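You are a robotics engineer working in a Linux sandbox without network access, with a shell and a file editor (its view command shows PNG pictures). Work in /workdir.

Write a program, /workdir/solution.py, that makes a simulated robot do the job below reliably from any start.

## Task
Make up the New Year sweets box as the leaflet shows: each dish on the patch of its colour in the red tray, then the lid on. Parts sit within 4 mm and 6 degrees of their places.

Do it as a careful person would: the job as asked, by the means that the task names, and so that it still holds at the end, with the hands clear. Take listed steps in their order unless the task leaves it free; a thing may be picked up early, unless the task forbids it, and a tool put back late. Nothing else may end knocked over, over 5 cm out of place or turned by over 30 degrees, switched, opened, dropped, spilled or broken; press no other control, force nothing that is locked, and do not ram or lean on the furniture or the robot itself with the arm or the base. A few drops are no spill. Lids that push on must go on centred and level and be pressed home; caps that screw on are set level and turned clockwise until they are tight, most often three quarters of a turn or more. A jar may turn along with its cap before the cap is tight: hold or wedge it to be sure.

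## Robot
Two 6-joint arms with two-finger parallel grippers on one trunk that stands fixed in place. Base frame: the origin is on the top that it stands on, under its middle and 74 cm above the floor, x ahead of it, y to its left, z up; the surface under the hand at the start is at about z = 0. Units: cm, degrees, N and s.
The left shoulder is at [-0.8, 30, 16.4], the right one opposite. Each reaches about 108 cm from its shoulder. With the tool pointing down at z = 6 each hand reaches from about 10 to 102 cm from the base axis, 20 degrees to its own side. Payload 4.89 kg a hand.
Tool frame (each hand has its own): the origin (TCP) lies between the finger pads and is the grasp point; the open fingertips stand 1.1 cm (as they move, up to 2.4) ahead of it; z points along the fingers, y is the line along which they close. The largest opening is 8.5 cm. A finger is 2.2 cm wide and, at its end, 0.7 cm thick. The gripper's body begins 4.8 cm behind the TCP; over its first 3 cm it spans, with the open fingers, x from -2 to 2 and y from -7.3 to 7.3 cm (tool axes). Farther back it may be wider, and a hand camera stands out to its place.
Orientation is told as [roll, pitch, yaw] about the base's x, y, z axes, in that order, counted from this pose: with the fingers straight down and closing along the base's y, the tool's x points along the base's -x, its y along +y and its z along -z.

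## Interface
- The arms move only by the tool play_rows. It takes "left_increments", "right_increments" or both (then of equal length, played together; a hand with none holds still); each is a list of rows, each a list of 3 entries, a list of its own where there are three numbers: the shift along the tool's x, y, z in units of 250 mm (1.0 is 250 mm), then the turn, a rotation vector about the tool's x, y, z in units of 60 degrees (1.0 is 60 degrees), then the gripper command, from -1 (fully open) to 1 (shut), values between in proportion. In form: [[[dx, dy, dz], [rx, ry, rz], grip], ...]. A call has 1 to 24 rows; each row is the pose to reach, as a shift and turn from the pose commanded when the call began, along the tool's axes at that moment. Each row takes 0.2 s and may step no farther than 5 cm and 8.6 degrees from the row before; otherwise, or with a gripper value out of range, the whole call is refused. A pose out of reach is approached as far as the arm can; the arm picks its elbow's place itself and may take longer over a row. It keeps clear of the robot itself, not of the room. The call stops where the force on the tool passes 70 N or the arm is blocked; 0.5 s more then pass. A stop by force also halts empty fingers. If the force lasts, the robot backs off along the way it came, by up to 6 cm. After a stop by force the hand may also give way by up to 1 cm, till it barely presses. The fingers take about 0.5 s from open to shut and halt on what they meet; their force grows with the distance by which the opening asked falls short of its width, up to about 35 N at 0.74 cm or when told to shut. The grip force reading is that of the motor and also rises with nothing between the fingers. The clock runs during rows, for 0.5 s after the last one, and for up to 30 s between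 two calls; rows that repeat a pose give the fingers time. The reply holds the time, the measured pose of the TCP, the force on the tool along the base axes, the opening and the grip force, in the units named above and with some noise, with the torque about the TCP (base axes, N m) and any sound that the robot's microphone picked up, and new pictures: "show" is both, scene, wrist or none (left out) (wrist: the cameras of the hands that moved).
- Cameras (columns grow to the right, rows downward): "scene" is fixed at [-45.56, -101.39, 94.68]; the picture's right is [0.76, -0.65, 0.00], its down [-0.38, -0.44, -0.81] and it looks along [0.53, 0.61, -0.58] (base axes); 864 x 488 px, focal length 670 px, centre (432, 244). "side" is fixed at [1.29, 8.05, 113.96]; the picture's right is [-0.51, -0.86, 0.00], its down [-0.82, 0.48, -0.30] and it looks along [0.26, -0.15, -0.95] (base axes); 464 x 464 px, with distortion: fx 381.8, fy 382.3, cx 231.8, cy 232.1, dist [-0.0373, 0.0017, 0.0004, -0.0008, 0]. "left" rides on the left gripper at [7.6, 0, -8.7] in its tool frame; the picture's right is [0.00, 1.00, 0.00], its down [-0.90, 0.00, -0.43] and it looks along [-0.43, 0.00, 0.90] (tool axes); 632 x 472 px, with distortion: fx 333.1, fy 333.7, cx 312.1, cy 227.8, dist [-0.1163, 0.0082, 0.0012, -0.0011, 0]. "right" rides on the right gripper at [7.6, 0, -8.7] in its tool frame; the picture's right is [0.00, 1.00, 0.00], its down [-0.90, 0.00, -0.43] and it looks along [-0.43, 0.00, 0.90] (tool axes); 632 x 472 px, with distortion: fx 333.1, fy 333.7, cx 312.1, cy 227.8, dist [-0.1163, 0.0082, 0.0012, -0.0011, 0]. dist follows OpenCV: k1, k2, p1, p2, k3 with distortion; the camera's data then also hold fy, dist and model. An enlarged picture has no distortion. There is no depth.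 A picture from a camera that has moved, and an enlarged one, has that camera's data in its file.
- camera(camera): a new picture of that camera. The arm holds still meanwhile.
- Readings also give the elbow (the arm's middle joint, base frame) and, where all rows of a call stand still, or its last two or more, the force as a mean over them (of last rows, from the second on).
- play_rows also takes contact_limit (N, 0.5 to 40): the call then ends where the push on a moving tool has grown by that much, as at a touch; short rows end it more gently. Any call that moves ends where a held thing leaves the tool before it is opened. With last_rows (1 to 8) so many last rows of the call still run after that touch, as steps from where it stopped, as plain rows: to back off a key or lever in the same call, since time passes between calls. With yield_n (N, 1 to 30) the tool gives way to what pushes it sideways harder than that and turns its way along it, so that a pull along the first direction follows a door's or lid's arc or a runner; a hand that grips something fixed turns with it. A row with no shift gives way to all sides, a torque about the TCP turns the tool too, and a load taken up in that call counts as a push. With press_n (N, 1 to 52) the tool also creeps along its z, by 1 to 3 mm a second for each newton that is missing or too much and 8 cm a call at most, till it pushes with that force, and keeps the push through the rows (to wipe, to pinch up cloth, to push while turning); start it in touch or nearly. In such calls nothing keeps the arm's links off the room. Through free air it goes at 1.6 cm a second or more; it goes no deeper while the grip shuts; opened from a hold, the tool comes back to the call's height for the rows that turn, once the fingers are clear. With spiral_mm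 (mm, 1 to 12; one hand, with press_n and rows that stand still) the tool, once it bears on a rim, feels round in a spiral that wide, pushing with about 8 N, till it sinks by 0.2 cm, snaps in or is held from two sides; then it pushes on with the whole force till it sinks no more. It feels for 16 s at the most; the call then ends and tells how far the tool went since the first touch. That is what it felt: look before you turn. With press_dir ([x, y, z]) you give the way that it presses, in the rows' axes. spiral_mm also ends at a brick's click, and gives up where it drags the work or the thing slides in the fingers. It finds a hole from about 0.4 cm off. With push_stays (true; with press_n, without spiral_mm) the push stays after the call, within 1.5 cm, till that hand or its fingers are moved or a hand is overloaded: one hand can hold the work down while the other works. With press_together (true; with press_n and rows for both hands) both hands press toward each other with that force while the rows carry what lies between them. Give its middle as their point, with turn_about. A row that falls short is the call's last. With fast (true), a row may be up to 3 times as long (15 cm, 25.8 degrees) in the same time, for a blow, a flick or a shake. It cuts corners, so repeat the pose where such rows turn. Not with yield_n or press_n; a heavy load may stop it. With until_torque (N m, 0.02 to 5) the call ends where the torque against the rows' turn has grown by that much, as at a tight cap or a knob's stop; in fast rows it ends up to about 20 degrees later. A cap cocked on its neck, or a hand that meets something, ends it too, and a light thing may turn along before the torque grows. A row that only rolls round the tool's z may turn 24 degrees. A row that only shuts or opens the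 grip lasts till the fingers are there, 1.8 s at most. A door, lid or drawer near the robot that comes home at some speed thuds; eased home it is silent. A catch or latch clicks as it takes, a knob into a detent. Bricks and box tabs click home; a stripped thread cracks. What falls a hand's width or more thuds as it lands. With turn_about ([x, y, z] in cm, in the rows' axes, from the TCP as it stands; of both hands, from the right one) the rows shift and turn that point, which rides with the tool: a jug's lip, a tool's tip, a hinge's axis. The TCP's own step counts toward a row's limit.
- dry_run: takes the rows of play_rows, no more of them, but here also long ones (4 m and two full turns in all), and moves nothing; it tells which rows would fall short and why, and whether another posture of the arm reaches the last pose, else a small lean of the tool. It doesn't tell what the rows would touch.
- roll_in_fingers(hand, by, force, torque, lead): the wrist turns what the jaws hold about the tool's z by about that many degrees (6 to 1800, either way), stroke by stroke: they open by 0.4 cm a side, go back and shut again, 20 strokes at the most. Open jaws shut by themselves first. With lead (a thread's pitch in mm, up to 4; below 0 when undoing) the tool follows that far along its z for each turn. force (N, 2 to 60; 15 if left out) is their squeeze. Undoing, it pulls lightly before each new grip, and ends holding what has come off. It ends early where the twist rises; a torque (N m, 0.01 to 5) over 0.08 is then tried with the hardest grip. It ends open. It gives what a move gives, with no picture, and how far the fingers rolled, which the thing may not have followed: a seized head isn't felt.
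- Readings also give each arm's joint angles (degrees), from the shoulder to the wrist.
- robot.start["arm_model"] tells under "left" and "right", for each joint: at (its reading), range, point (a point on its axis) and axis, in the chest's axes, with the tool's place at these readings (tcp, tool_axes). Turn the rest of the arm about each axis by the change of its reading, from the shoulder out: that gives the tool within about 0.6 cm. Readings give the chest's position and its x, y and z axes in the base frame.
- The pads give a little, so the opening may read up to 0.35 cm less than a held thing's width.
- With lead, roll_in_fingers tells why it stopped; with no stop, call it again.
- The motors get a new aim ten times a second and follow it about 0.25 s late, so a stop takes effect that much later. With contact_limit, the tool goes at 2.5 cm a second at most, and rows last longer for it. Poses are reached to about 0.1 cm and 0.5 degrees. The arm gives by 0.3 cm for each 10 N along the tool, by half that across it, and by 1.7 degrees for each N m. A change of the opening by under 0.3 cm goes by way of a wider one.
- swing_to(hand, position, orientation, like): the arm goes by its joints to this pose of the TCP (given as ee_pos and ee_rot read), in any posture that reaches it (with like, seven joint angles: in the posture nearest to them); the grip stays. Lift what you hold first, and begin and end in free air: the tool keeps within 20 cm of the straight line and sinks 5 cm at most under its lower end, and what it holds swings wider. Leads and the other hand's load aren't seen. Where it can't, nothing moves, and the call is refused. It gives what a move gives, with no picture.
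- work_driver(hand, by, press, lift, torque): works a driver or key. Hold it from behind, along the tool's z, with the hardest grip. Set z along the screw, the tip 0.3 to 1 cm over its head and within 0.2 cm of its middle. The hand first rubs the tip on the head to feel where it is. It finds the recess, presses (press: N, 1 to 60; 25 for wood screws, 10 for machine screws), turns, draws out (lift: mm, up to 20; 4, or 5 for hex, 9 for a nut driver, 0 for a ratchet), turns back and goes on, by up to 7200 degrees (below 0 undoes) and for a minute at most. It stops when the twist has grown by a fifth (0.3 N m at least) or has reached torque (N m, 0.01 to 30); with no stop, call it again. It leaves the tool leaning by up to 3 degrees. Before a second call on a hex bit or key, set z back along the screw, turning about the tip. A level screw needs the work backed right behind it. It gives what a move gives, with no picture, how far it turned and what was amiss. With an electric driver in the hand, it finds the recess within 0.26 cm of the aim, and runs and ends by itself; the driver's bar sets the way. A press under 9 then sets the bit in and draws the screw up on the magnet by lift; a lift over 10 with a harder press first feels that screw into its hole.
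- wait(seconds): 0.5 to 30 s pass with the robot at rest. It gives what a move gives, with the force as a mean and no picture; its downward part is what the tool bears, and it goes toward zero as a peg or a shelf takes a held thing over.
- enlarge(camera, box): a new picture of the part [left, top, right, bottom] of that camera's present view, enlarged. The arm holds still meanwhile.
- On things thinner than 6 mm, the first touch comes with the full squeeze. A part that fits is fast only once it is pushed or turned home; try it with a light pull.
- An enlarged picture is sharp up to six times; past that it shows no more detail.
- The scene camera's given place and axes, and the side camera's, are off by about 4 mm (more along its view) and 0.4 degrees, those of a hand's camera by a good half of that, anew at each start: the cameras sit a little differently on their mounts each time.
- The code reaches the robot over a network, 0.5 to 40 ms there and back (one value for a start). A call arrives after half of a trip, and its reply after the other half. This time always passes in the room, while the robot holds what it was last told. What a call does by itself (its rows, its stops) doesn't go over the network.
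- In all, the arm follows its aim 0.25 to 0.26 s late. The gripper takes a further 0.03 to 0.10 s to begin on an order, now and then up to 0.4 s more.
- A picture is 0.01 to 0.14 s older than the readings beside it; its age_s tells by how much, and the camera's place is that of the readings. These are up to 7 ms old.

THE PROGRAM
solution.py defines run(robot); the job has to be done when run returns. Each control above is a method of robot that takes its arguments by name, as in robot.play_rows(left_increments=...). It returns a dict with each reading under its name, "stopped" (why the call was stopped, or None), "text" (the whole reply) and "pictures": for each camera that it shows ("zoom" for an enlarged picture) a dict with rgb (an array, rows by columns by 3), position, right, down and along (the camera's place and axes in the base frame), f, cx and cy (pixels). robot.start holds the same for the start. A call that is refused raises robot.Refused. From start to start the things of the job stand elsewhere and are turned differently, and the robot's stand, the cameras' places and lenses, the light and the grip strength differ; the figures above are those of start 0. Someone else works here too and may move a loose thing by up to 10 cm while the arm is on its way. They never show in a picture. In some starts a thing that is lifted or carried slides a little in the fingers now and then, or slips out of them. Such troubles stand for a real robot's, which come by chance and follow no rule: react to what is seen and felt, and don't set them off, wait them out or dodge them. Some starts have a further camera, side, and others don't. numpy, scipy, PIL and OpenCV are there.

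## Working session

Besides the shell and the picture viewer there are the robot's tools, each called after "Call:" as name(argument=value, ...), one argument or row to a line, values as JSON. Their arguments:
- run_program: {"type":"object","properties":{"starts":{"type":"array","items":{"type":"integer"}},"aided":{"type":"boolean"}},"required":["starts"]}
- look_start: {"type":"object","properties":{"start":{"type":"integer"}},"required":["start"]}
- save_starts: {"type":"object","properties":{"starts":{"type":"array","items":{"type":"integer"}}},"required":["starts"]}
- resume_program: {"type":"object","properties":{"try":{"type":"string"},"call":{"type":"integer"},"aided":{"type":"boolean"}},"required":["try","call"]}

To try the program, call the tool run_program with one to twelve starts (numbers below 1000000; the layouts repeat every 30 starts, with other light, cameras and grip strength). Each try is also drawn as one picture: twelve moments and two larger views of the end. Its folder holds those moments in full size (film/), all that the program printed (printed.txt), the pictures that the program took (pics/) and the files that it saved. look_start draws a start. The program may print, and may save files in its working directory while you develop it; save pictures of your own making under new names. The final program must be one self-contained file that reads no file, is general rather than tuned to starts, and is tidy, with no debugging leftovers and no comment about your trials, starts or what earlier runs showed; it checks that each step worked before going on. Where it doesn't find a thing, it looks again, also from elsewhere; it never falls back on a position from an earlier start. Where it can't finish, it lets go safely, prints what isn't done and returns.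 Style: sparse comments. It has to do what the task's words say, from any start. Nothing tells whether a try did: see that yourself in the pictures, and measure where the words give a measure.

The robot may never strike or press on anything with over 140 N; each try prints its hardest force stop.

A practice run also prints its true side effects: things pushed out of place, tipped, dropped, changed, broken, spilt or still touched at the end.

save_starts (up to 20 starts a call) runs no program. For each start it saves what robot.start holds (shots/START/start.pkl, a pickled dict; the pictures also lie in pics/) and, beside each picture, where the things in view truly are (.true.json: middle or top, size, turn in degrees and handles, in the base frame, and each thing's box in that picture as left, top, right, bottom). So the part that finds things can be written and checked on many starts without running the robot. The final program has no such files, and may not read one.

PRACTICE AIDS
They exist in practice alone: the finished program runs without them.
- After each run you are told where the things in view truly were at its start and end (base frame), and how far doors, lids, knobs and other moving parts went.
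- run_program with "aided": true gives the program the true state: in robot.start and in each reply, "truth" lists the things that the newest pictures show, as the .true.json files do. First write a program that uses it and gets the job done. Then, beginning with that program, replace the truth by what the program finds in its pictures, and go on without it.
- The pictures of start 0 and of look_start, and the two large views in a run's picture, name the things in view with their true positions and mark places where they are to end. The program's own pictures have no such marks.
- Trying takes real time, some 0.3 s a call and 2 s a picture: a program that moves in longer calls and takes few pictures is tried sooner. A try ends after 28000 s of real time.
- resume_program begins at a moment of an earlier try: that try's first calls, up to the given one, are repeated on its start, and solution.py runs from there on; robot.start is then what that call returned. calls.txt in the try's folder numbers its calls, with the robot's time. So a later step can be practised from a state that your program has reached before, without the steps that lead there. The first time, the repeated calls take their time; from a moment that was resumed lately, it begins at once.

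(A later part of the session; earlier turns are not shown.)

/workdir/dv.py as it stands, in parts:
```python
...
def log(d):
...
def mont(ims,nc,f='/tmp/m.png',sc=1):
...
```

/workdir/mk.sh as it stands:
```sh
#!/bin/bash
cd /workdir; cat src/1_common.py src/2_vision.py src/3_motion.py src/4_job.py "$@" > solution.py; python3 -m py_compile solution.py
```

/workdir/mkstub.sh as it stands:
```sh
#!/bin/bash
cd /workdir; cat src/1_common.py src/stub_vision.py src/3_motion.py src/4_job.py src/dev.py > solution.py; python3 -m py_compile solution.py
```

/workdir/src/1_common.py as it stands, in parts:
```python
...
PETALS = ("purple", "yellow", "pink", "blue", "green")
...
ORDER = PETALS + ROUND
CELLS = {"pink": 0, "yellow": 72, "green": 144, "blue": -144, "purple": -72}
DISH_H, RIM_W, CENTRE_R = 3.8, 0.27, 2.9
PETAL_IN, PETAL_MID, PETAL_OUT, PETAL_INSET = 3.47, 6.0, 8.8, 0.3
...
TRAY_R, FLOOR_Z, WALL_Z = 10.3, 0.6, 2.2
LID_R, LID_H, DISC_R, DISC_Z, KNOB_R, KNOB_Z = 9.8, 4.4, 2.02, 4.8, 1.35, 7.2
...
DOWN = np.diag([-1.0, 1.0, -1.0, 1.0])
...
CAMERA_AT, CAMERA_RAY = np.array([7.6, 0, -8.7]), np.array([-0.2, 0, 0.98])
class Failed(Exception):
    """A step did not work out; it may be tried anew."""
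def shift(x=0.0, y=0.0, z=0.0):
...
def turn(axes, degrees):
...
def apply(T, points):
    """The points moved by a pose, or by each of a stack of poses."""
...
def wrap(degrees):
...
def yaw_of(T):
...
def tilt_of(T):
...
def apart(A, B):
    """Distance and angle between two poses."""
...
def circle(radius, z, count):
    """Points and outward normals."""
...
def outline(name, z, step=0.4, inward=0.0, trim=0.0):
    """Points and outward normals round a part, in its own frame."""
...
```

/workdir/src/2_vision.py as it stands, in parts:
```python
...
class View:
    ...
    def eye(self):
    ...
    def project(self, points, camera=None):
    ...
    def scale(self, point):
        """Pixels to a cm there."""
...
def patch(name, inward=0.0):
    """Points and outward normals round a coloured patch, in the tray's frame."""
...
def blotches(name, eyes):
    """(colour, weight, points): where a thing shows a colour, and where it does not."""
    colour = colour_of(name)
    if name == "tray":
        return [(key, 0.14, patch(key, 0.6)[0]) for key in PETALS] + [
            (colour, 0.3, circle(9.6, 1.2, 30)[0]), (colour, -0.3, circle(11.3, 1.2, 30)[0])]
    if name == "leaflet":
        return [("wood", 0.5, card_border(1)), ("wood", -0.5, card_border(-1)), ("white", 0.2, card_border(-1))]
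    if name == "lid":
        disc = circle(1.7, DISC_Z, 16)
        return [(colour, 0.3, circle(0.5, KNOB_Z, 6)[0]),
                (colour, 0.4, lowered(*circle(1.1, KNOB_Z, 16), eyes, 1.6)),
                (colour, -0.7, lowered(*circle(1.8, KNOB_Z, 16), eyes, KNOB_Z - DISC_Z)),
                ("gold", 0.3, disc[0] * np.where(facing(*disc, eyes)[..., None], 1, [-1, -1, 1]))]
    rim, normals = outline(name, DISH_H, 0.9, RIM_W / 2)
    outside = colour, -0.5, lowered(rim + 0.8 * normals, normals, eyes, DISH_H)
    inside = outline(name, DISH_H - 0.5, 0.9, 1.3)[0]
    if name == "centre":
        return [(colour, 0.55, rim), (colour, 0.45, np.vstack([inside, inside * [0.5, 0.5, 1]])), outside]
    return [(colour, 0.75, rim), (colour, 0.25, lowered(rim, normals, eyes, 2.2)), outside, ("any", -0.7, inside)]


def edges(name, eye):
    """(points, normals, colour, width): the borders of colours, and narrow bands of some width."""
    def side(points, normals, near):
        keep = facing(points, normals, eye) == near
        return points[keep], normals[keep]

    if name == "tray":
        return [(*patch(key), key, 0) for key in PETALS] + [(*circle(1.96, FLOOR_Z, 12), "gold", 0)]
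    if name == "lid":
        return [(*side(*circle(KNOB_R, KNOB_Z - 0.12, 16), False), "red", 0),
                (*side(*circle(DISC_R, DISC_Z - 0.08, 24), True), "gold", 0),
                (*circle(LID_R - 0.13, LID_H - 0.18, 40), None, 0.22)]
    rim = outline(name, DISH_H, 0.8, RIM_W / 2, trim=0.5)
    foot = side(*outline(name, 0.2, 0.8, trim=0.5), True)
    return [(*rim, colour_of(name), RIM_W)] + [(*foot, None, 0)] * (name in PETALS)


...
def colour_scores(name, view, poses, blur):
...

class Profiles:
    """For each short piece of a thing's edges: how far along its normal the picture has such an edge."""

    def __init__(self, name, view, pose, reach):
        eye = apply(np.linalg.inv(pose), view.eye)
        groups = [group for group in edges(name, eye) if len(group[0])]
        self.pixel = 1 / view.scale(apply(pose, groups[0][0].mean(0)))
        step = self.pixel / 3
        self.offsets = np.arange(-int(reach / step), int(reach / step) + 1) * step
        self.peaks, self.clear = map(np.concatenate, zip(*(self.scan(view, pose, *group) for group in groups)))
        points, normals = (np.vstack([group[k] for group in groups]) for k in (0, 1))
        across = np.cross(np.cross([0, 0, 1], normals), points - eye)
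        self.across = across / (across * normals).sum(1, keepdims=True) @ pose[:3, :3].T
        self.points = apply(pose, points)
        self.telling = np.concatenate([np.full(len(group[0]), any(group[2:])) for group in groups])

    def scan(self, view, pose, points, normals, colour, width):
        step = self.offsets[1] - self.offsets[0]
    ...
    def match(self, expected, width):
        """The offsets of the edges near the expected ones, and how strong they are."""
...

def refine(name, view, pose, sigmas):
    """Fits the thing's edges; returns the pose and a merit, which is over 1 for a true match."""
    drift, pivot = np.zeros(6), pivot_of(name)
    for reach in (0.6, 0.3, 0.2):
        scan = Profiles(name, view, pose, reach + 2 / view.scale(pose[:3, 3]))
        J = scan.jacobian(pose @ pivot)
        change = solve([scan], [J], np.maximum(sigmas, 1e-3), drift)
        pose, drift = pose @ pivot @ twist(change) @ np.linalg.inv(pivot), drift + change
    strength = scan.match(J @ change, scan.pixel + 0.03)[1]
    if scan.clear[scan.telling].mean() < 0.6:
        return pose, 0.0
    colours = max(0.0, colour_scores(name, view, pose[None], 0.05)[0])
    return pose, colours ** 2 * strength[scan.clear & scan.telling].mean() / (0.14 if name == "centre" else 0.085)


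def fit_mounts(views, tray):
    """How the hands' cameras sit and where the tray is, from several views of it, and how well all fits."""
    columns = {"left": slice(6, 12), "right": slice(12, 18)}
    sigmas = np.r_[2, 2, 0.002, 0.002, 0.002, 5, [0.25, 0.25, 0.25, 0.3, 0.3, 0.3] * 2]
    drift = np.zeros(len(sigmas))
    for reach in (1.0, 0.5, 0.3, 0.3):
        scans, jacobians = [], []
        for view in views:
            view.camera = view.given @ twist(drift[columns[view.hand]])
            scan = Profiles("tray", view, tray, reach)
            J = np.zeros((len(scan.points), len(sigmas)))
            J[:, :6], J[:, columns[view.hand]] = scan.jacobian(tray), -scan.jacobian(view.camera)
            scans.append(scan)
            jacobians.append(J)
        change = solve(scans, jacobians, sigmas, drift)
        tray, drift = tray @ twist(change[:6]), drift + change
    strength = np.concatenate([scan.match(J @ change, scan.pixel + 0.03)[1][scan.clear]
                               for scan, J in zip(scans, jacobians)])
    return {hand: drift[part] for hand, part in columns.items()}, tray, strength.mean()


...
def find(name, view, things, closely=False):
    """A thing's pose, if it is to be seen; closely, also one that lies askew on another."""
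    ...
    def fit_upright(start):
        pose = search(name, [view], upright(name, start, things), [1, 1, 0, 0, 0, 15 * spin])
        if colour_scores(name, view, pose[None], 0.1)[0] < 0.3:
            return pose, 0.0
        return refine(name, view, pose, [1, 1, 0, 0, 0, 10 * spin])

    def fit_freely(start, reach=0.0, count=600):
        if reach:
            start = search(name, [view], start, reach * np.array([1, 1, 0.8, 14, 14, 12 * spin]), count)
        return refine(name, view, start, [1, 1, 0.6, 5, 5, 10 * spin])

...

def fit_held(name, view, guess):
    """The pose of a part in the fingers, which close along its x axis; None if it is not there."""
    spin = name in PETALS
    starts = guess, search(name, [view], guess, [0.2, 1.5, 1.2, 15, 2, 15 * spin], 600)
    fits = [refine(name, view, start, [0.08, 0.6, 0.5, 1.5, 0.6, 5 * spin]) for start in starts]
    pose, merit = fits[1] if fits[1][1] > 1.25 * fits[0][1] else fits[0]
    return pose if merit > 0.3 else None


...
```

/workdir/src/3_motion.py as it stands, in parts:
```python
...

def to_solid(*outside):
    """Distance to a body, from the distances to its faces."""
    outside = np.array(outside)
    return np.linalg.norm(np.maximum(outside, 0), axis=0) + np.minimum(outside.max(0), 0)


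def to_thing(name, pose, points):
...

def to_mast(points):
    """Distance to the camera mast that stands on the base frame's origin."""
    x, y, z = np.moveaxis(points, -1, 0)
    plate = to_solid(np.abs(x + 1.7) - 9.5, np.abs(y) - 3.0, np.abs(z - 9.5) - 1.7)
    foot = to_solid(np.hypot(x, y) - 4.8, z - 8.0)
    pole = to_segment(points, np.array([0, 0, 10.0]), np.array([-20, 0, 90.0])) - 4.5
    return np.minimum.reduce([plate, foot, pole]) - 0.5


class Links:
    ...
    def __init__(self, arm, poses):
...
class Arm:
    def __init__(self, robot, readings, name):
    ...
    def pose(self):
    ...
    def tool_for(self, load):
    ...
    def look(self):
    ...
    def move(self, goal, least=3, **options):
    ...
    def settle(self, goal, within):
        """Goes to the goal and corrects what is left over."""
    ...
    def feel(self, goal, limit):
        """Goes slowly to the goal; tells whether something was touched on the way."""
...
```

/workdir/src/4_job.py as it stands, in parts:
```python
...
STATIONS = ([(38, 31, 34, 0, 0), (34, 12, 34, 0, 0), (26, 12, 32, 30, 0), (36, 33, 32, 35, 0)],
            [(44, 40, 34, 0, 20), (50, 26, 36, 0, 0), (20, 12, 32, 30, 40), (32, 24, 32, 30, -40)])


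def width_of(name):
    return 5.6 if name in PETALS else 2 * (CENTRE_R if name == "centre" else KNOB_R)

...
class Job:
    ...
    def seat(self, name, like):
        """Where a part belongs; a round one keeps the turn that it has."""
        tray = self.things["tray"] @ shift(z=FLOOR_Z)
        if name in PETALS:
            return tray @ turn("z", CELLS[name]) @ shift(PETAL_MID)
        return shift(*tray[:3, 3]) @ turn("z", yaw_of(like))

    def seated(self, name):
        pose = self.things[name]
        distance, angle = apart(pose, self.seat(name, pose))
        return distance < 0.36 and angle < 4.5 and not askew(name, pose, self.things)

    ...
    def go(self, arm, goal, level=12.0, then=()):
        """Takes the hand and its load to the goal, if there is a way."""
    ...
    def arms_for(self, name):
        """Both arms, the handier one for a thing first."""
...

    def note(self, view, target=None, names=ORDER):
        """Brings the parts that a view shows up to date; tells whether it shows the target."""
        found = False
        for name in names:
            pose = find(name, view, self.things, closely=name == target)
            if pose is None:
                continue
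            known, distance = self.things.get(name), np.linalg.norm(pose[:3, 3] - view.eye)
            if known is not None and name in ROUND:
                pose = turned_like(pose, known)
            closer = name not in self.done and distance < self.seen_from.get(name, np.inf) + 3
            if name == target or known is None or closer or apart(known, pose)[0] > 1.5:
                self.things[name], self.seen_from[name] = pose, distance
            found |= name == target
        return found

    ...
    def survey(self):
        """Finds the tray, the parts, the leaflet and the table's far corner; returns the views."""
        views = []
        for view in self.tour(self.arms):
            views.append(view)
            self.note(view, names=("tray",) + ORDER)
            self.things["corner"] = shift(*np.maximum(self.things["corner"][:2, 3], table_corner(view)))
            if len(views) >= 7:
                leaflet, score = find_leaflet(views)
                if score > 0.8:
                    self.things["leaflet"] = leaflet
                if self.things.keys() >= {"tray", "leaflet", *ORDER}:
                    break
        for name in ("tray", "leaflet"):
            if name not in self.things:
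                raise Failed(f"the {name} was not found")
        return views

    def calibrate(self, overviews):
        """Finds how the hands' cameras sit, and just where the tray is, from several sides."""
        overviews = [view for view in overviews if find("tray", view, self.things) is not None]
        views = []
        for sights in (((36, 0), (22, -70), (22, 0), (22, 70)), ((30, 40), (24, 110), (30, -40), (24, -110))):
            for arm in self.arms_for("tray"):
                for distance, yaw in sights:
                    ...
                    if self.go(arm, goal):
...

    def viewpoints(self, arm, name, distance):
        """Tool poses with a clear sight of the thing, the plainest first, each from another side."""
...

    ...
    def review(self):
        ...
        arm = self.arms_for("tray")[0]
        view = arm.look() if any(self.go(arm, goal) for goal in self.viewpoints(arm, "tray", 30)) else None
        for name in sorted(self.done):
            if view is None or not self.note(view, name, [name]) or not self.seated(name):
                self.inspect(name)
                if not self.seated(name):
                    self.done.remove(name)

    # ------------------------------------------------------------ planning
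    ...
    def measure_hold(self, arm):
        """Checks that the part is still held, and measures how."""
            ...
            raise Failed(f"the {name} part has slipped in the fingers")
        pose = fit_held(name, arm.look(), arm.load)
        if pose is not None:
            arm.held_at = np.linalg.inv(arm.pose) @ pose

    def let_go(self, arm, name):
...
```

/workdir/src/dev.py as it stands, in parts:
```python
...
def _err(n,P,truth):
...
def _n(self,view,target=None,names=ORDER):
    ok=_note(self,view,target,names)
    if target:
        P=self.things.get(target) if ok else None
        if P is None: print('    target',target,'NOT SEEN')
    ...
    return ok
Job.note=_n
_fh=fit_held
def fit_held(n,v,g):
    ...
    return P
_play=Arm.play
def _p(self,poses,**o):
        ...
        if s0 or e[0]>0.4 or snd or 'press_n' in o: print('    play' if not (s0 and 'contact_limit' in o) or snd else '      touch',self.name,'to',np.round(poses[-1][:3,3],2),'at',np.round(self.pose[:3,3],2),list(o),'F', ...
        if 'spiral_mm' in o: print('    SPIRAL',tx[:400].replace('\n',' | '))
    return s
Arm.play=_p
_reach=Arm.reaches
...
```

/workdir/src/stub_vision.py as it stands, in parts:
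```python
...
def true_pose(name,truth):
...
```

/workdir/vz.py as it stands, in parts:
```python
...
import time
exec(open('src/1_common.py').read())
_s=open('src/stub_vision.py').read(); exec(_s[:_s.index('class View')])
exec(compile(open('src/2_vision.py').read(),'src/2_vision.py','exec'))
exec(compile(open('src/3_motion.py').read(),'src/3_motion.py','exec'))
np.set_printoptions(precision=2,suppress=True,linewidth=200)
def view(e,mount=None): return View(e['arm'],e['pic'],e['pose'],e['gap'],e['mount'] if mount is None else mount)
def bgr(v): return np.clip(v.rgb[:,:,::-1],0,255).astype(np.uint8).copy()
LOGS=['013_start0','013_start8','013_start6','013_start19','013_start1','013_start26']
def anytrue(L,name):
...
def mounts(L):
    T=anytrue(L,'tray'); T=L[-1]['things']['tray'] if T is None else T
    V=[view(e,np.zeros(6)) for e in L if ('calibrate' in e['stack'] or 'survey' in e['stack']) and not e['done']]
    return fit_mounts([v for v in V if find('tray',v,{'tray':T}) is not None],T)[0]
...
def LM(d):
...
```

```bash
cd /workdir; python3 - <<'E'
from vz import *
for d in ('016_start8','016_start6','013_start6'):
    L=log(d); last=None; out=[]
    for i,e in enumerate(L):
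        T,t=true_pose('tray',e['truth'])
        if t and (t['centre'],t['yaw'])!=last: last=(t['centre'],t['yaw']); out.append((i,*t['centre'][:2],t['yaw']))
    print(d,out[:14])
L=log('016_start8'); 
ims=[]
for i in (8,13):
    v=view(L[i],L[-1]['mount']*0); im=bgr(v); p=v.project(np.array([[32,-8,0.6]]))[0].astype(int)
    ims.append(cv2.resize(im[max(0,p[1]-190):max(0,p[1]-190)+380,p[0]-190:p[0]+190],None,fx=2.4,fy=2.4,interpolation=cv2.INTER_CUBIC))
mont(ims,2)
E
```

```text
016_start8 [(1, 32.0, -8.0, -90.0), (21, 31.5, -7.2, -90.0), (29, 31.5, -7.2, -89.0), (31, 31.6, -7.2, -89.0), (130, 31.6, -7.3, -89.0), (149, 31.8, -7.4, -89.0), (150, 31.9, -7.5, -89.0), (152, 31.8, -7.5, -89.0), (160, 31.9, -7.5, -89.0)]
016_start6 [(0, 32.0, 12.0, -90.0), (28, 31.9, 12.0, -90.0), (88, 31.9, 11.8, -90.0)]
013_start6 [(0, 32.0, 12.0, -90.0), (52, 32.1, 12.0, -90.0)]
```

View /tmp/m.png

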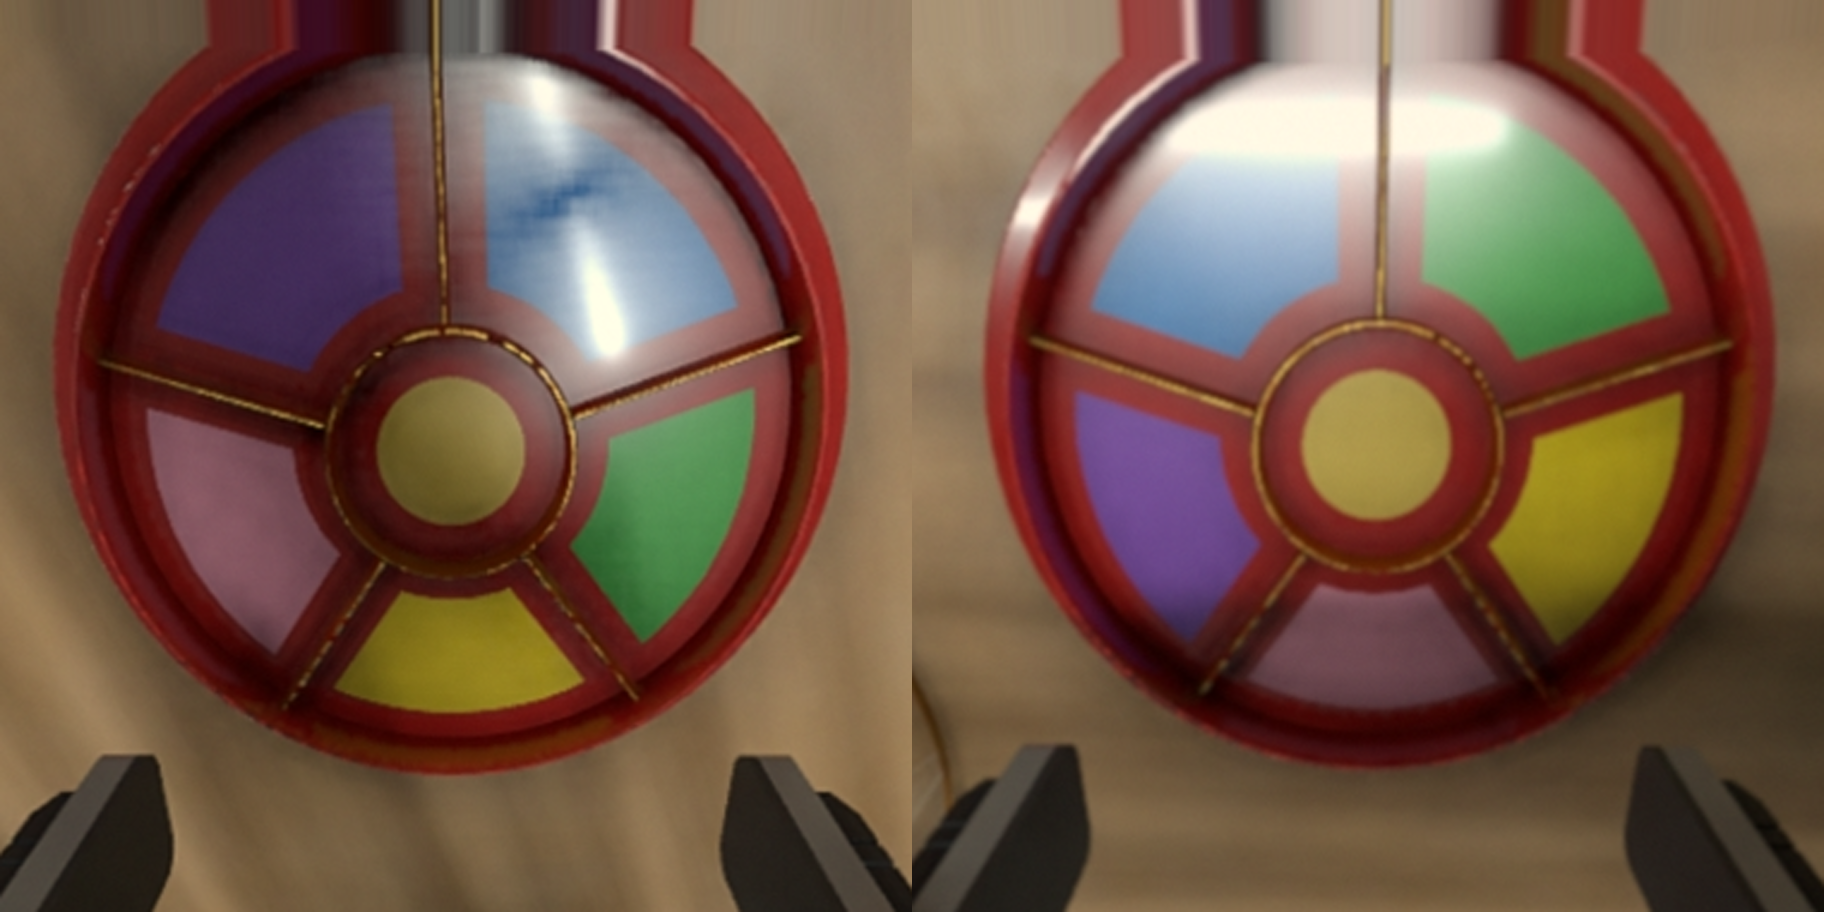

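```bash
cd /workdir && cat > t17.py <<'E'
from vz import *
import vz
def fam(kind):
    def f(name,eye):
        if kind=='outer': return [(*circle(10.3,0.5,72),'red',0)]
        if kind=='ring': return [(*circle(3.2,1.4,24),None,0.14)]
        if kind=='div':
            P=[];N=[]
            for a in np.radians(np.arange(36,396,72)):
                for r in np.arange(4,8.5,0.6): P.append((r*np.cos(a),r*np.sin(a),1.4)); N.append((-np.sin(a),np.cos(a),0))
            return [(np.array(P),np.array(N),None,0.14)]
    return f
data={k:[] for k in ('outer','ring','div')}; E0=edges
for d in ('016_start8','016_start6','013_start0','013_start1','013_start19','013_start26'):
    vz.edges=E0; L=log(d); T=anytrue(L,'tray')
    V=[view(e,np.zeros(6)) for e in L if ('calibrate' in e['stack'] or 'survey' in e['stack']) and not e['done']]
    V=[v for v in V if find('tray',v,{'tray':T}) is not None]; M,T,q=fit_mounts(V,T)
    for k in data:
        vz.edges=fam(k)
        for v in V:
            if v.eye[2]>38: continue
            s=Profiles('tray',v,T,0.6); o,st=s.match(np.zeros(len(s.points)),0.3); N=apply(turn('z',yaw_of(T)),vz.edges('tray',0)[0][1])
            tn=((s.points-v.eye)*N).sum(1)/(v.eye[2]-s.points[:,2]); g=s.clear&(st>0.2)
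            data[k]+=list(zip(tn[g],o[g],st[g]))
for k,D in data.items():
    D=np.array(D); print(k,len(D))
    for lo in np.arange(-0.6,1.0,0.1):
        m=(D[:,0]>lo)&(D[:,0]<lo+.1)
        if m.sum()>4: print('  tan %.2f n %d off %.3f sd %.3f st %.2f'%(D[m,0].mean(),m.sum(),np.median(D[m,1]),D[m,1].std(),D[m,2].mean()))
E
export OMP_NUM_THREADS=1 OPENBLAS_NUM_THREADS=1; python3 t17.py
```

```text
outer 1649
  tan 0.09 n 9 off -0.035 sd 0.040 st 0.54
  tan 0.15 n 75 off -0.035 sd 0.051 st 0.57
  tan 0.25 n 97 off -0.035 sd 0.027 st 0.68
  tan 0.36 n 331 off -0.022 sd 0.031 st 0.66
  tan 0.45 n 409 off -0.022 sd 0.029 st 0.64
  tan 0.55 n 297 off -0.022 sd 0.034 st 0.62
  tan 0.65 n 403 off -0.047 sd 0.069 st 0.50
  tan 0.71 n 28 off -0.066 sd 0.055 st 0.53
ring 768
  tan -0.12 n 22 off -0.027 sd 0.036 st 0.66
  tan -0.04 n 187 off -0.040 sd 0.035 st 0.70
  tan 0.05 n 128 off -0.061 sd 0.029 st 0.71
  tan 0.15 n 113 off -0.068 sd 0.034 st 0.72
  tan 0.25 n 141 off -0.051 sd 0.034 st 0.70
  tan 0.35 n 175 off -0.048 sd 0.040 st 0.69
div 1252
  tan -0.21 n 192 off 0.026 sd 0.038 st 0.74
  tan -0.14 n 312 off 0.013 sd 0.031 st 0.71
  tan -0.03 n 63 off 0.013 sd 0.031 st 0.65
  tan 0.01 n 181 off -0.010 sd 0.031 st 0.69
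  tan 0.14 n 312 off -0.006 sd 0.042 st 0.71
  tan 0.21 n 192 off -0.040 sd 0.041 st 0.75
```

```bash
cd /workdir && python3 - <<'E'
p='src/2_vision.py'; s=open(p).read()
s=s.replace('''        return [(key, 0.14, patch(key, 0.6)[0]) for key in PETALS] + [
            (colour, 0.3, circle(9.6, 1.2, 30)[0]), (colour, -0.3, circle(11.3, 1.2, 30)[0])]
''','''        rims = {key: apply(cell_of(key), outline(key, DISH_H, 1.5, RIM_W / 2)[0]) for key in PETALS}
        return [(key, 0.14, points) for key in PETALS for points in (patch(key, 0.6)[0], rims[key])] + [
            (colour, 0.3, circle(9.6, 1.2, 30)[0]), (colour, -0.3, circle(11.3, 1.2, 30)[0])]
''')
s=s.replace('''        return [(*patch(key), key, 0) for key in PETALS] + [(*circle(1.96, FLOOR_Z, 12), "gold", 0)]
''','''        out = circle(1, 0, 60)[1]
        profile = np.array([(10.27, 0.05), (10.27, 0.55), (9.25, WALL_Z)])
        r, z = profile[np.argmax(profile @ [np.ones(60), (TRAY_R - out @ eye) / eye[2]], axis=0)].T
        spokes = circle(1, 0, 10)[1][1::2].repeat(7, axis=0)
        dividers = spokes * np.tile(np.linspace(4, 8, 7), 5)[:, None] + [0, 0, 1.3]
        return [(*patch(key), key, 0) for key in PETALS] + [
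            (*circle(1.96, FLOOR_Z, 12), "gold", 0), (out * r[:, None] + np.outer(z, [0, 0, 1]), out, "red", 0),
            (*circle(3.15, 1.4, 18), None, 0.14), (dividers, np.cross([0, 0, 1], spokes), None, 0.14)]
''')
s=s.replace('''    def __init__(self, name, view, pose, reach):
''','''    def __init__(self, name, view, pose, reach, things):
''')
s=s.replace('''        self.points = apply(pose, points)
''','''        self.points = apply(pose, points)
        self.clear &= ~hidden(self.points, view.eye, {key: at for key, at in things.items() if key != name})
        self.peaks *= self.clear[:, None]
''')
s=s.replace('''class Profiles:''','''def hidden(points, eye, things):
    """Which points have the tray or a dish between them and the eye."""
    rays = (eye - points) / (eye - points)[:, 2:]
    sights = points[:, None] + rays[:, None] * np.array([0.1, 0.6, 1.2, 2, 2.8, 3.6, 4.6, 6, 7.5, 9])[:, None]
    gaps = [to_thing(name, pose, sights).min(1) for name, pose in things.items()
            if name in PETALS + ("centre", "tray") and np.linalg.norm(pose[:3, 3] - points.mean(0)) < 22]
    return np.min(gaps + [np.ones(len(points))], axis=0) < 0.2


class Profiles:''')
s=s.replace("def refine(name, view, pose, sigmas):","def refine(name, view, pose, sigmas, things):")
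s=s.replace("reach + 2 / view.scale(pose[:3, 3]))","reach + 2 / view.scale(pose[:3, 3]), things)")
s=s.replace("    if scan.clear[scan.telling].mean() < 0.6:\n","    if scan.clear[scan.telling].mean() < (0.08 if name == \"tray\" else 0.6):\n")
s=s.replace('''    return pose, colours ** 2 * strength[scan.clear & scan.telling].mean() / (0.14 if name == "centre" else 0.085)
''','''    strength = strength[scan.clear & scan.telling].mean()
    if name == "tray":
        return pose, strength / 0.33 * (colours > 0.15)
    return pose, colours ** 2 * strength / (0.14 if name == "centre" else 0.085)
''')
s=s.replace('Profiles("tray", view, tray, reach)','Profiles("tray", view, tray, reach, {})')
s=s.replace("return refine(name, view, pose, [1, 1, 0, 0, 0, 10 * spin])","return refine(name, view, pose, [1, 1, 0, 0, 0, 10 * spin], things)")
s=s.replace("return refine(name, view, start, [1, 1, 0.6, 5, 5, 10 * spin])","return refine(name, view, start, [1, 1, 0.6, 5, 5, 10 * spin], things)")
s=s.replace("def fit_held(name, view, guess):","def fit_held(name, view, guess, things):").replace("1.5, 0.6, 5 * spin]) for start","1.5, 0.6, 5 * spin], things) for start")
# distances to things belong to the shared geometry
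m=open('src/3_motion.py').read()
a=m.index("def to_solid("); b=m.index("def to_mast(")
geo=m[a:b]; m=m[:a]+m[b:]
open('src/3_motion.py','w').write(m)
c=open('src/1_common.py').read()
c=c.rstrip('\n')+'''


def cell_of(name):
    """Where a part belongs, in the tray's frame."""
    floor = shift(z=FLOOR_Z)
    return floor @ turn("z", CELLS[name]) @ shift(PETAL_MID) if name in PETALS else floor


'''+geo.rstrip('\n')+'\n'
open('src/1_common.py','w').write(c)
open(p,'w').write(s)
E
cat > t18.py <<'E'
from vz import *
import sys
for d in sys.argv[1:]:
    L,M=LM(d); print(d); errs=[]
    T0=anytrue(L,'tray')
    for i,e in enumerate(L):
        if not e['part']: continue
        T,t=true_pose('tray',e['truth'])
        if T is None: T=e['things']['tray']; tr='?'
        else: tr=''
        v=view(e,M[e['arm']]); dist=np.linalg.norm(v.eye-T[:3,3])
        if dist>36 or np.linalg.norm(e['pose'][:2,3]-T[:2,3])>16: continue
        th={k:x for k,x in e['things'].items()}
        for n in ORDER:
            P,_=true_pose(n,e['truth'])
            if P is not None: th[n]=P
        t0=time.time()
        P,m=refine('tray',v,T@shift(0.2,-0.15)@turn('z',0.5),[.3,.3,0,0,0,1],th); t1=time.time()-t0
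        s=Profiles('tray',v,P,0.2,th); c=colour_scores('tray',v,P[None],0.05)[0]
        _,bad=refine('tray',v,T@shift(1.8,1.0),[.3,.3,0,0,0,1],th)
        print(' ',i,e['part'],e['stack'][-1],'z %.0f'%e['pose'][2,3],(P-T)[:2,3],'%.1f'%wrap(yaw_of(P)-yaw_of(T)),tr,'merit %.1f bad %.1f col %.2f n %d'%(m,bad,c,s.clear.sum()),'%.2fs'%t1)
E
export OMP_NUM_THREADS=1 OPENBLAS_NUM_THREADS=1; python3 t18.py 016_start6 013_start1 2>&1 | cut -c1-130
```

```text
016_start6
  20 purple inspect z 17 [0.04 0.01] 0.0  merit 2.0 bad 0.0 col 0.55 n 107 0.25s
  24 purple measure_hold z 10 [-0.03  0.06] -0.0  merit 1.9 bad 0.3 col 0.85 n 205 0.27s
  25 purple measure_hold z 7 [-0.02  0.08] 0.0  merit 1.8 bad 0.3 col 0.68 n 165 0.25s
  26 purple measure_hold z 8 [0.   0.06] -0.0  merit 1.7 bad 0.3 col 0.65 n 151 0.26s
  27 purple measure_hold z 6 [-0.    0.07] -0.0  merit 1.8 bad 0.3 col 0.64 n 153 0.27s
  28 purple measure_hold z 5 [0.04 0.01] -0.2  merit 1.7 bad 0.3 col 0.65 n 139 0.27s
  29 purple place z 12 [0.04 0.  ] -0.4  merit 1.8 bad 0.3 col 0.81 n 184 0.22s
  35 yellow inspect z 17 [ 0.08 -0.05] -0.3  merit 1.9 bad 0.4 col 0.93 n 199 0.23s
  39 yellow measure_hold z 9 [ 0.05 -0.08] -0.2  merit 1.6 bad 0.3 col 0.60 n 121 0.26s
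  40 yellow measure_hold z 7 [ 0.02 -0.07] -0.3  merit 1.7 bad 0.3 col 0.59 n 119 0.26s
  41 yellow measure_hold z 4 [ 0.03 -0.09] -0.4  merit 1.7 bad 0.4 col 0.60 n 116 0.27s
  42 yellow place z 12 [ 0.03 -0.07] -0.2  merit 1.6 bad 0.2 col 0.76 n 151 0.23s
  48 pink measure_hold z 9 [-0.03 -0.05] -0.3  merit 1.6 bad 0.3 col 0.57 n 109 0.28s
  49 pink measure_hold z 7 [-0.02 -0.07] -0.3  merit 1.5 bad 0.2 col 0.45 n 91 0.28s
  50 pink measure_hold z 7 [-0.04 -0.05] -0.5  merit 1.4 bad 0.4 col 0.65 n 96 0.31s
  51 pink measure_hold z 6 [-0.01 -0.06] -0.4  merit 1.4 bad 0.3 col 0.62 n 76 0.30s
  52 pink measure_hold z 5 [-0.04 -0.05] -0.6  merit 1.4 bad 0.3 col 0.60 n 65 0.30s
  53 pink place z 12 [-0.   -0.05] -0.4  merit 1.5 bad 0.4 col 0.76 n 110 0.26s
  57 blue measure_hold z 9 [0.1  0.04] -0.4  merit 1.9 bad 0.4 col 0.72 n 116 0.26s
  58 blue measure_hold z 7 [0.1  0.02] -0.3  merit 1.9 bad 0.4 col 0.62 n 108 0.29s
  59 blue measure_hold z 7 [0.11 0.02] 0.1  merit 1.7 bad 0.4 col 0.59 n 81 0.28s
  60 blue measure_hold z 4 [0.12 0.03] -0.5  merit 1.6 bad 0.4 col 0.61 n 80 0.24s
  61 blue place z 12 [0.1 0. ] -0.5  merit 1.7 bad 0.4 col 0.78 n 90 0.27s
  65 green measure_hold z 10 [ 0.1  -0.06] -0.4  merit 1.8 bad 0.5 col 0.74 n 78 0.27s
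  66 green measure_hold z 8 [ 0.1  -0.07] -0.4  merit 1.7 bad 0.4 col 0.67 n 73 0.26s
  67 green measure_hold z 7 [ 0.04 -0.02] 0.5  merit 1.5 bad 0.0 col 0.60 n 34 0.26s
  68 green measure_hold z 5 [ 0.05 -0.02] 0.5  merit 1.4 bad 0.0 col 0.57 n 30 0.23s
  69 green place z 12 [ 0.05 -0.05] 0.5  merit 1.6 bad 0.6 col 0.79 n 45 0.26s
  77 centre measure_hold z 10 [ 0.03 -0.02] 0.5  merit 1.2 bad 0.0 col 0.55 n 31 0.26s
  78 centre measure_hold z 8 [-0.01 -0.  ] -0.2  merit 1.5 bad 0.0 col 0.59 n 29 0.22s
  79 centre measure_hold z 6 [ 0.02 -0.02] 0.4  merit 1.6 bad 0.0 col 0.57 n 28 0.25s
  80 centre place z 14 [ 0.02 -0.03] 0.5  merit 1.2 bad 0.6 col 0.84 n 31 0.24s
  81 centre review z 23 [ 0.02 -0.04] 0.5  merit 0.9 bad 0.2 col 0.76 n 43 0.24s
  85 lid measure_hold z 13 [ 0.   -0.04] -0.3  merit 1.0 bad 0.1 col 0.50 n 28 0.25s
  86 lid measure_hold z 11 [ 0.43 -0.13] 0.5  merit 0.0 bad 0.0 col 0.32 n 19 0.19s
  87 lid measure_hold z 9 [-0.01 -0.01] 0.1  merit 0.6 bad 0.0 col 0.50 n 21 0.21s
  88 lid measure_hold z 8 [-0.03 -0.04] 0.5  merit 0.0 bad 0.0 col 0.47 n 24 0.22s
  89 lid place z 15 [-0.12 -0.02] 0.5  merit 0.2 bad 0.0 col 0.56 n 34 0.23s
013_start1
  7 purple calibrate z 13 [ 0.02 -0.01] 0.1  merit 1.9 bad 0.3 col 0.97 n 242 0.26s
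  8 purple calibrate z 13 [ 0.01 -0.  ] 0.1  merit 2.0 bad 0.3 col 0.93 n 244 0.23s
  9 purple calibrate z 13 [ 0.02 -0.  ] 0.1  merit 1.9 bad 0.3 col 0.88 n 243 0.27s
  13 purple feel_and_see z 9 [-0.02  0.01] 0.0  merit 1.8 bad 0.3 col 0.69 n 162 0.24s
  14 purple feel_and_see z 6 [-0.02  0.01] 0.1  merit 1.7 bad 0.3 col 0.67 n 162 0.21s
  15 purple note z 12 [-0.02  0.03] 0.0  merit 1.8 bad 0.3 col 0.86 n 189 0.16s
  21 yellow feel_and_see z 9 [0.02 0.02] 0.2  merit 1.3 bad 0.3 col 0.59 n 110 0.18s
  22 yellow feel_and_see z 7 [ 0.   -0.03] 0.3  merit 1.2 bad 0.3 col 0.54 n 107 0.25s
  23 yellow note z 12 [ 0.02 -0.  ] 0.1  merit 1.2 bad 0.3 col 0.80 n 140 0.25s
```

```bash
cd /workdir && python3 - <<'E'
p='src/2_vision.py'; s=open(p).read()
s=s.replace('''        return pose, strength / 0.33 * (colours > 0.15)
''','''        return pose, min(strength / 0.27, colours / 0.36)
''')
s=s.replace('''        self.clear &= ~hidden(self.points, view.eye, {key: at for key, at in things.items() if key != name})
''','''        things = with_tray_at(pose, things) if name == "tray" else things
        self.clear &= ~hidden(self.points, view.eye, {key: at for key, at in things.items() if key != name})
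''')
s=s.replace('''def hidden(points''','''def with_tray_at(pose, things):
    """The things with the tray, and what stands in it, moved there."""
    old = things.get("tray", pose)
    inside = [name for name in ORDER if name in things and np.linalg.norm((things[name] - old)[:3, 3]) < 6.8
              and things[name][2, 3] < FLOOR_Z + 0.1]
    return things | {name: pose @ np.linalg.inv(old) @ things[name] for name in inside} | {"tray": pose}


def hidden(points''')
open(p,'w').write(s)

p='src/4_job.py'; s=open(p).read()
s=s.replace('''        tray = self.things["tray"] @ shift(z=FLOOR_Z)
        if name in PETALS:
            return tray @ turn("z", CELLS[name]) @ shift(PETAL_MID)
        return shift(*tray[:3, 3]) @ turn("z", yaw_of(like))
''','''        seat = self.things["tray"] @ cell_of(name)
        return seat if name in PETALS else shift(*seat[:3, 3]) @ turn("z", yaw_of(like))
''')
s=s.replace("return distance < 0.36 and angle","return distance < (1.0 if name == \"lid\" else 0.36) and angle")
s=s.replace('''    def note(self, view, target=None, names=ORDER):
        """Brings the parts that a view shows up to date; tells whether it shows the target."""
        found = False
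''','''    def follow_tray(self, view):
        """Keeps up with the tray, which slides when it is pushed; tells whether the view shows it."""
        tray, lid = self.things.get("tray"), self.things.get("lid")
        pose, merit = None, 0
        if tray is not None:
            if lid is not None and np.linalg.norm((lid - tray)[:2, 3]) < LID_R:
                return False
            pose, merit = refine("tray", view, tray, [0.3, 0.3, 0, 0, 0, 0.7], self.things)
        if merit < 1:
            pose = find("tray", view, self.things)
        if pose is not None:
            self.things = with_tray_at(pose, self.things)
        return pose is not None

    def note(self, view, target=None, names=ORDER):
        """Brings the things that a view shows up to date; tells whether it shows the target."""
        found = self.follow_tray(view) and target == "tray"
''')
s=s.replace('''self.note(view, names=("tray",) + ORDER)''','''self.note(view)''')
a=s.index("    def calibrate(self"); b=s.index("    def viewpoints(")
s=s[:a]+'''    def calibrate(self, views):
        """Finds how the hands' cameras sit, and just where the tray is, from several sides."""
        for sights in SIGHTS:
            for arm in self.arms_for("tray"):
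                for distance, yaw in sights:
                    aim = CAMERA_AT + distance * CAMERA_RAY
                    goal = shift(*self.things["tray"][:3, 3]) @ turn("z", yaw * arm.side) @ DOWN @ shift(*-aim)
                    if self.go(arm, goal):
                        views.append(arm.look())
                        self.note(views[-1])
            fits = [(view, find("tray", view, self.things)) for view in views]
            views = [view for view, pose in fits if pose is not None and apart(pose, self.things["tray"])[0] < 1.5]
            if all(sum(view.hand == arm.name for view in views) >= 4 for arm in self.arms):
                mounts, tray, merit = fit_mounts(views, self.things["tray"])
                if merit > 0.35:
                    self.things["tray"] = tray
                    for arm in self.arms:
                        arm.mount = mounts[arm.name]
                    return
        raise Failed("the tray could not be measured")

'''+s[b:]
s=s.replace('''(32, 24, 32, 30, -40)])
''','''(32, 24, 32, 30, -40)])
# Looks at the tray: distance, yaw.
SIGHTS = ([(36, 0), (22, -70), (22, 0), (22, 70)], [(30, 40), (24, 110), (30, -40), (24, -110)],
          [(40, 20), (26, -20), (26, 90), (26, -90)])
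''')
s=s.replace('''        pose = fit_held(name, arm.look(), arm.load)
        if pose is not None:
            arm.held_at = np.linalg.inv(arm.pose) @ pose
''','''        view = arm.look()
        pose = fit_held(name, view, arm.load, self.things)
        if pose is not None:
            arm.held_at = np.linalg.inv(arm.pose) @ pose
        self.things[name] = arm.load
        self.follow_tray(view)
''')
open(p,'w').write(s)
p='src/dev.py'; s=open(p).read()
a=s.index("_fh=fit_held"); b=s.index("_play=Arm.play")
s=s[:a]+'''_fh=fit_held; _G=[None]
def fit_held(n,v,g,th):
    P=_fh(n,v,g,th); _G[0]=g
    if P is None: print('    held',n,'NOT SEEN')
    return P
_mh=Job.measure_hold
def _m(self,arm):
    _mh(self,arm); n,P,g=arm.holds,arm.load,_G[0]
    S=self.seat(n,P); d=np.linalg.inv(S)@P; T=self.things['tray']
    print('      held',n,'change',(np.linalg.inv(g)@P)[:3,3],'%.1f'%apart(g,P)[1],'vs seat',d[:3,3],'yaw %.1f tilt %.1f'%(yaw_of(d),tilt_of(d)),'tray',T[:2,3],'%.1f'%yaw_of(T),_err(n,P,_TR[0]))
Job.measure_hold=_m
_ft=Job.follow_tray
def _f(self,view):
    a=self.things.get('tray'); ok=_ft(self,view)
    if ok and a is not None and (apart(a,self.things['tray'])[0]>0.35 or apart(a,self.things['tray'])[1]>1.5) and self.arms[0].mount.any(): print('    TRAY moved by %.2f %.1f'%apart(a,self.things['tray']),_err('tray',self.things['tray'],view.truth))
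    return ok
Job.follow_tray=_f
'''+s[b:]
s=s.replace("    if target:\n","    if target and target!='tray':\n")
s=s.replace("        if 'spiral_mm' in o: print('    SPIRAL',tx[:400].replace('\\n',' | '))\n","")
open(p,'w').write(s)
E
cat > src/probe.py <<'E'

def _ins(j,a,n,seat):
    j.measure_hold(a)
    def rel(): d=np.linalg.inv(j.seat(n,a.load))@a.load; return np.r_[d[:3,3],yaw_of(d)]
    def at(x,y,z,yaw=0): return a.tool_for(j.seat(n,a.load)@shift(x,y,z)@turn('z',yaw))
    def down(x,y,yaw=0):
        a.move(at(x,y,2.6,yaw)); j.measure_hold(a); a.settle(at(x,y,2.1,yaw),0.05); r0=rel()
        t=a.feel(at(x,y,0.2,yaw),3.0); print('aim',x,y,yaw,'from',r0,'to',rel(),t); j.measure_hold(a); return t
    def up(): a.move(shift(z=2.6-rel()[2])@a.pose)
    for x,y,yaw in ((-0.15,0,0),(0.1,0,0),(0.2,0,0),(-0.3,0,0),(-0.45,0,0),(-0.1,0.25,0),(-0.1,-0.25,0),(-0.1,0,2.5),(-0.1,0,0)):
        down(x,y,yaw)
        if (x,y,yaw)!=(-0.1,0,0): up()
    for dx,dy in ((0.7,0),(-0.8,0),(0,0.9),(0,-0.9)):
        t=a.feel(at(dx,dy,0.25),4.0); print('side',dx,dy,rel(),t,a.readings[a.name+'_contact_force']); j.measure_hold(a)
    raise KeyboardInterrupt
Job.insert=_ins
_run2=run
def run(robot):
    try: _run2(robot)
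    except KeyboardInterrupt: pass
E
./mk.sh src/dev.py src/probe.py
```

```text
(no output)
```

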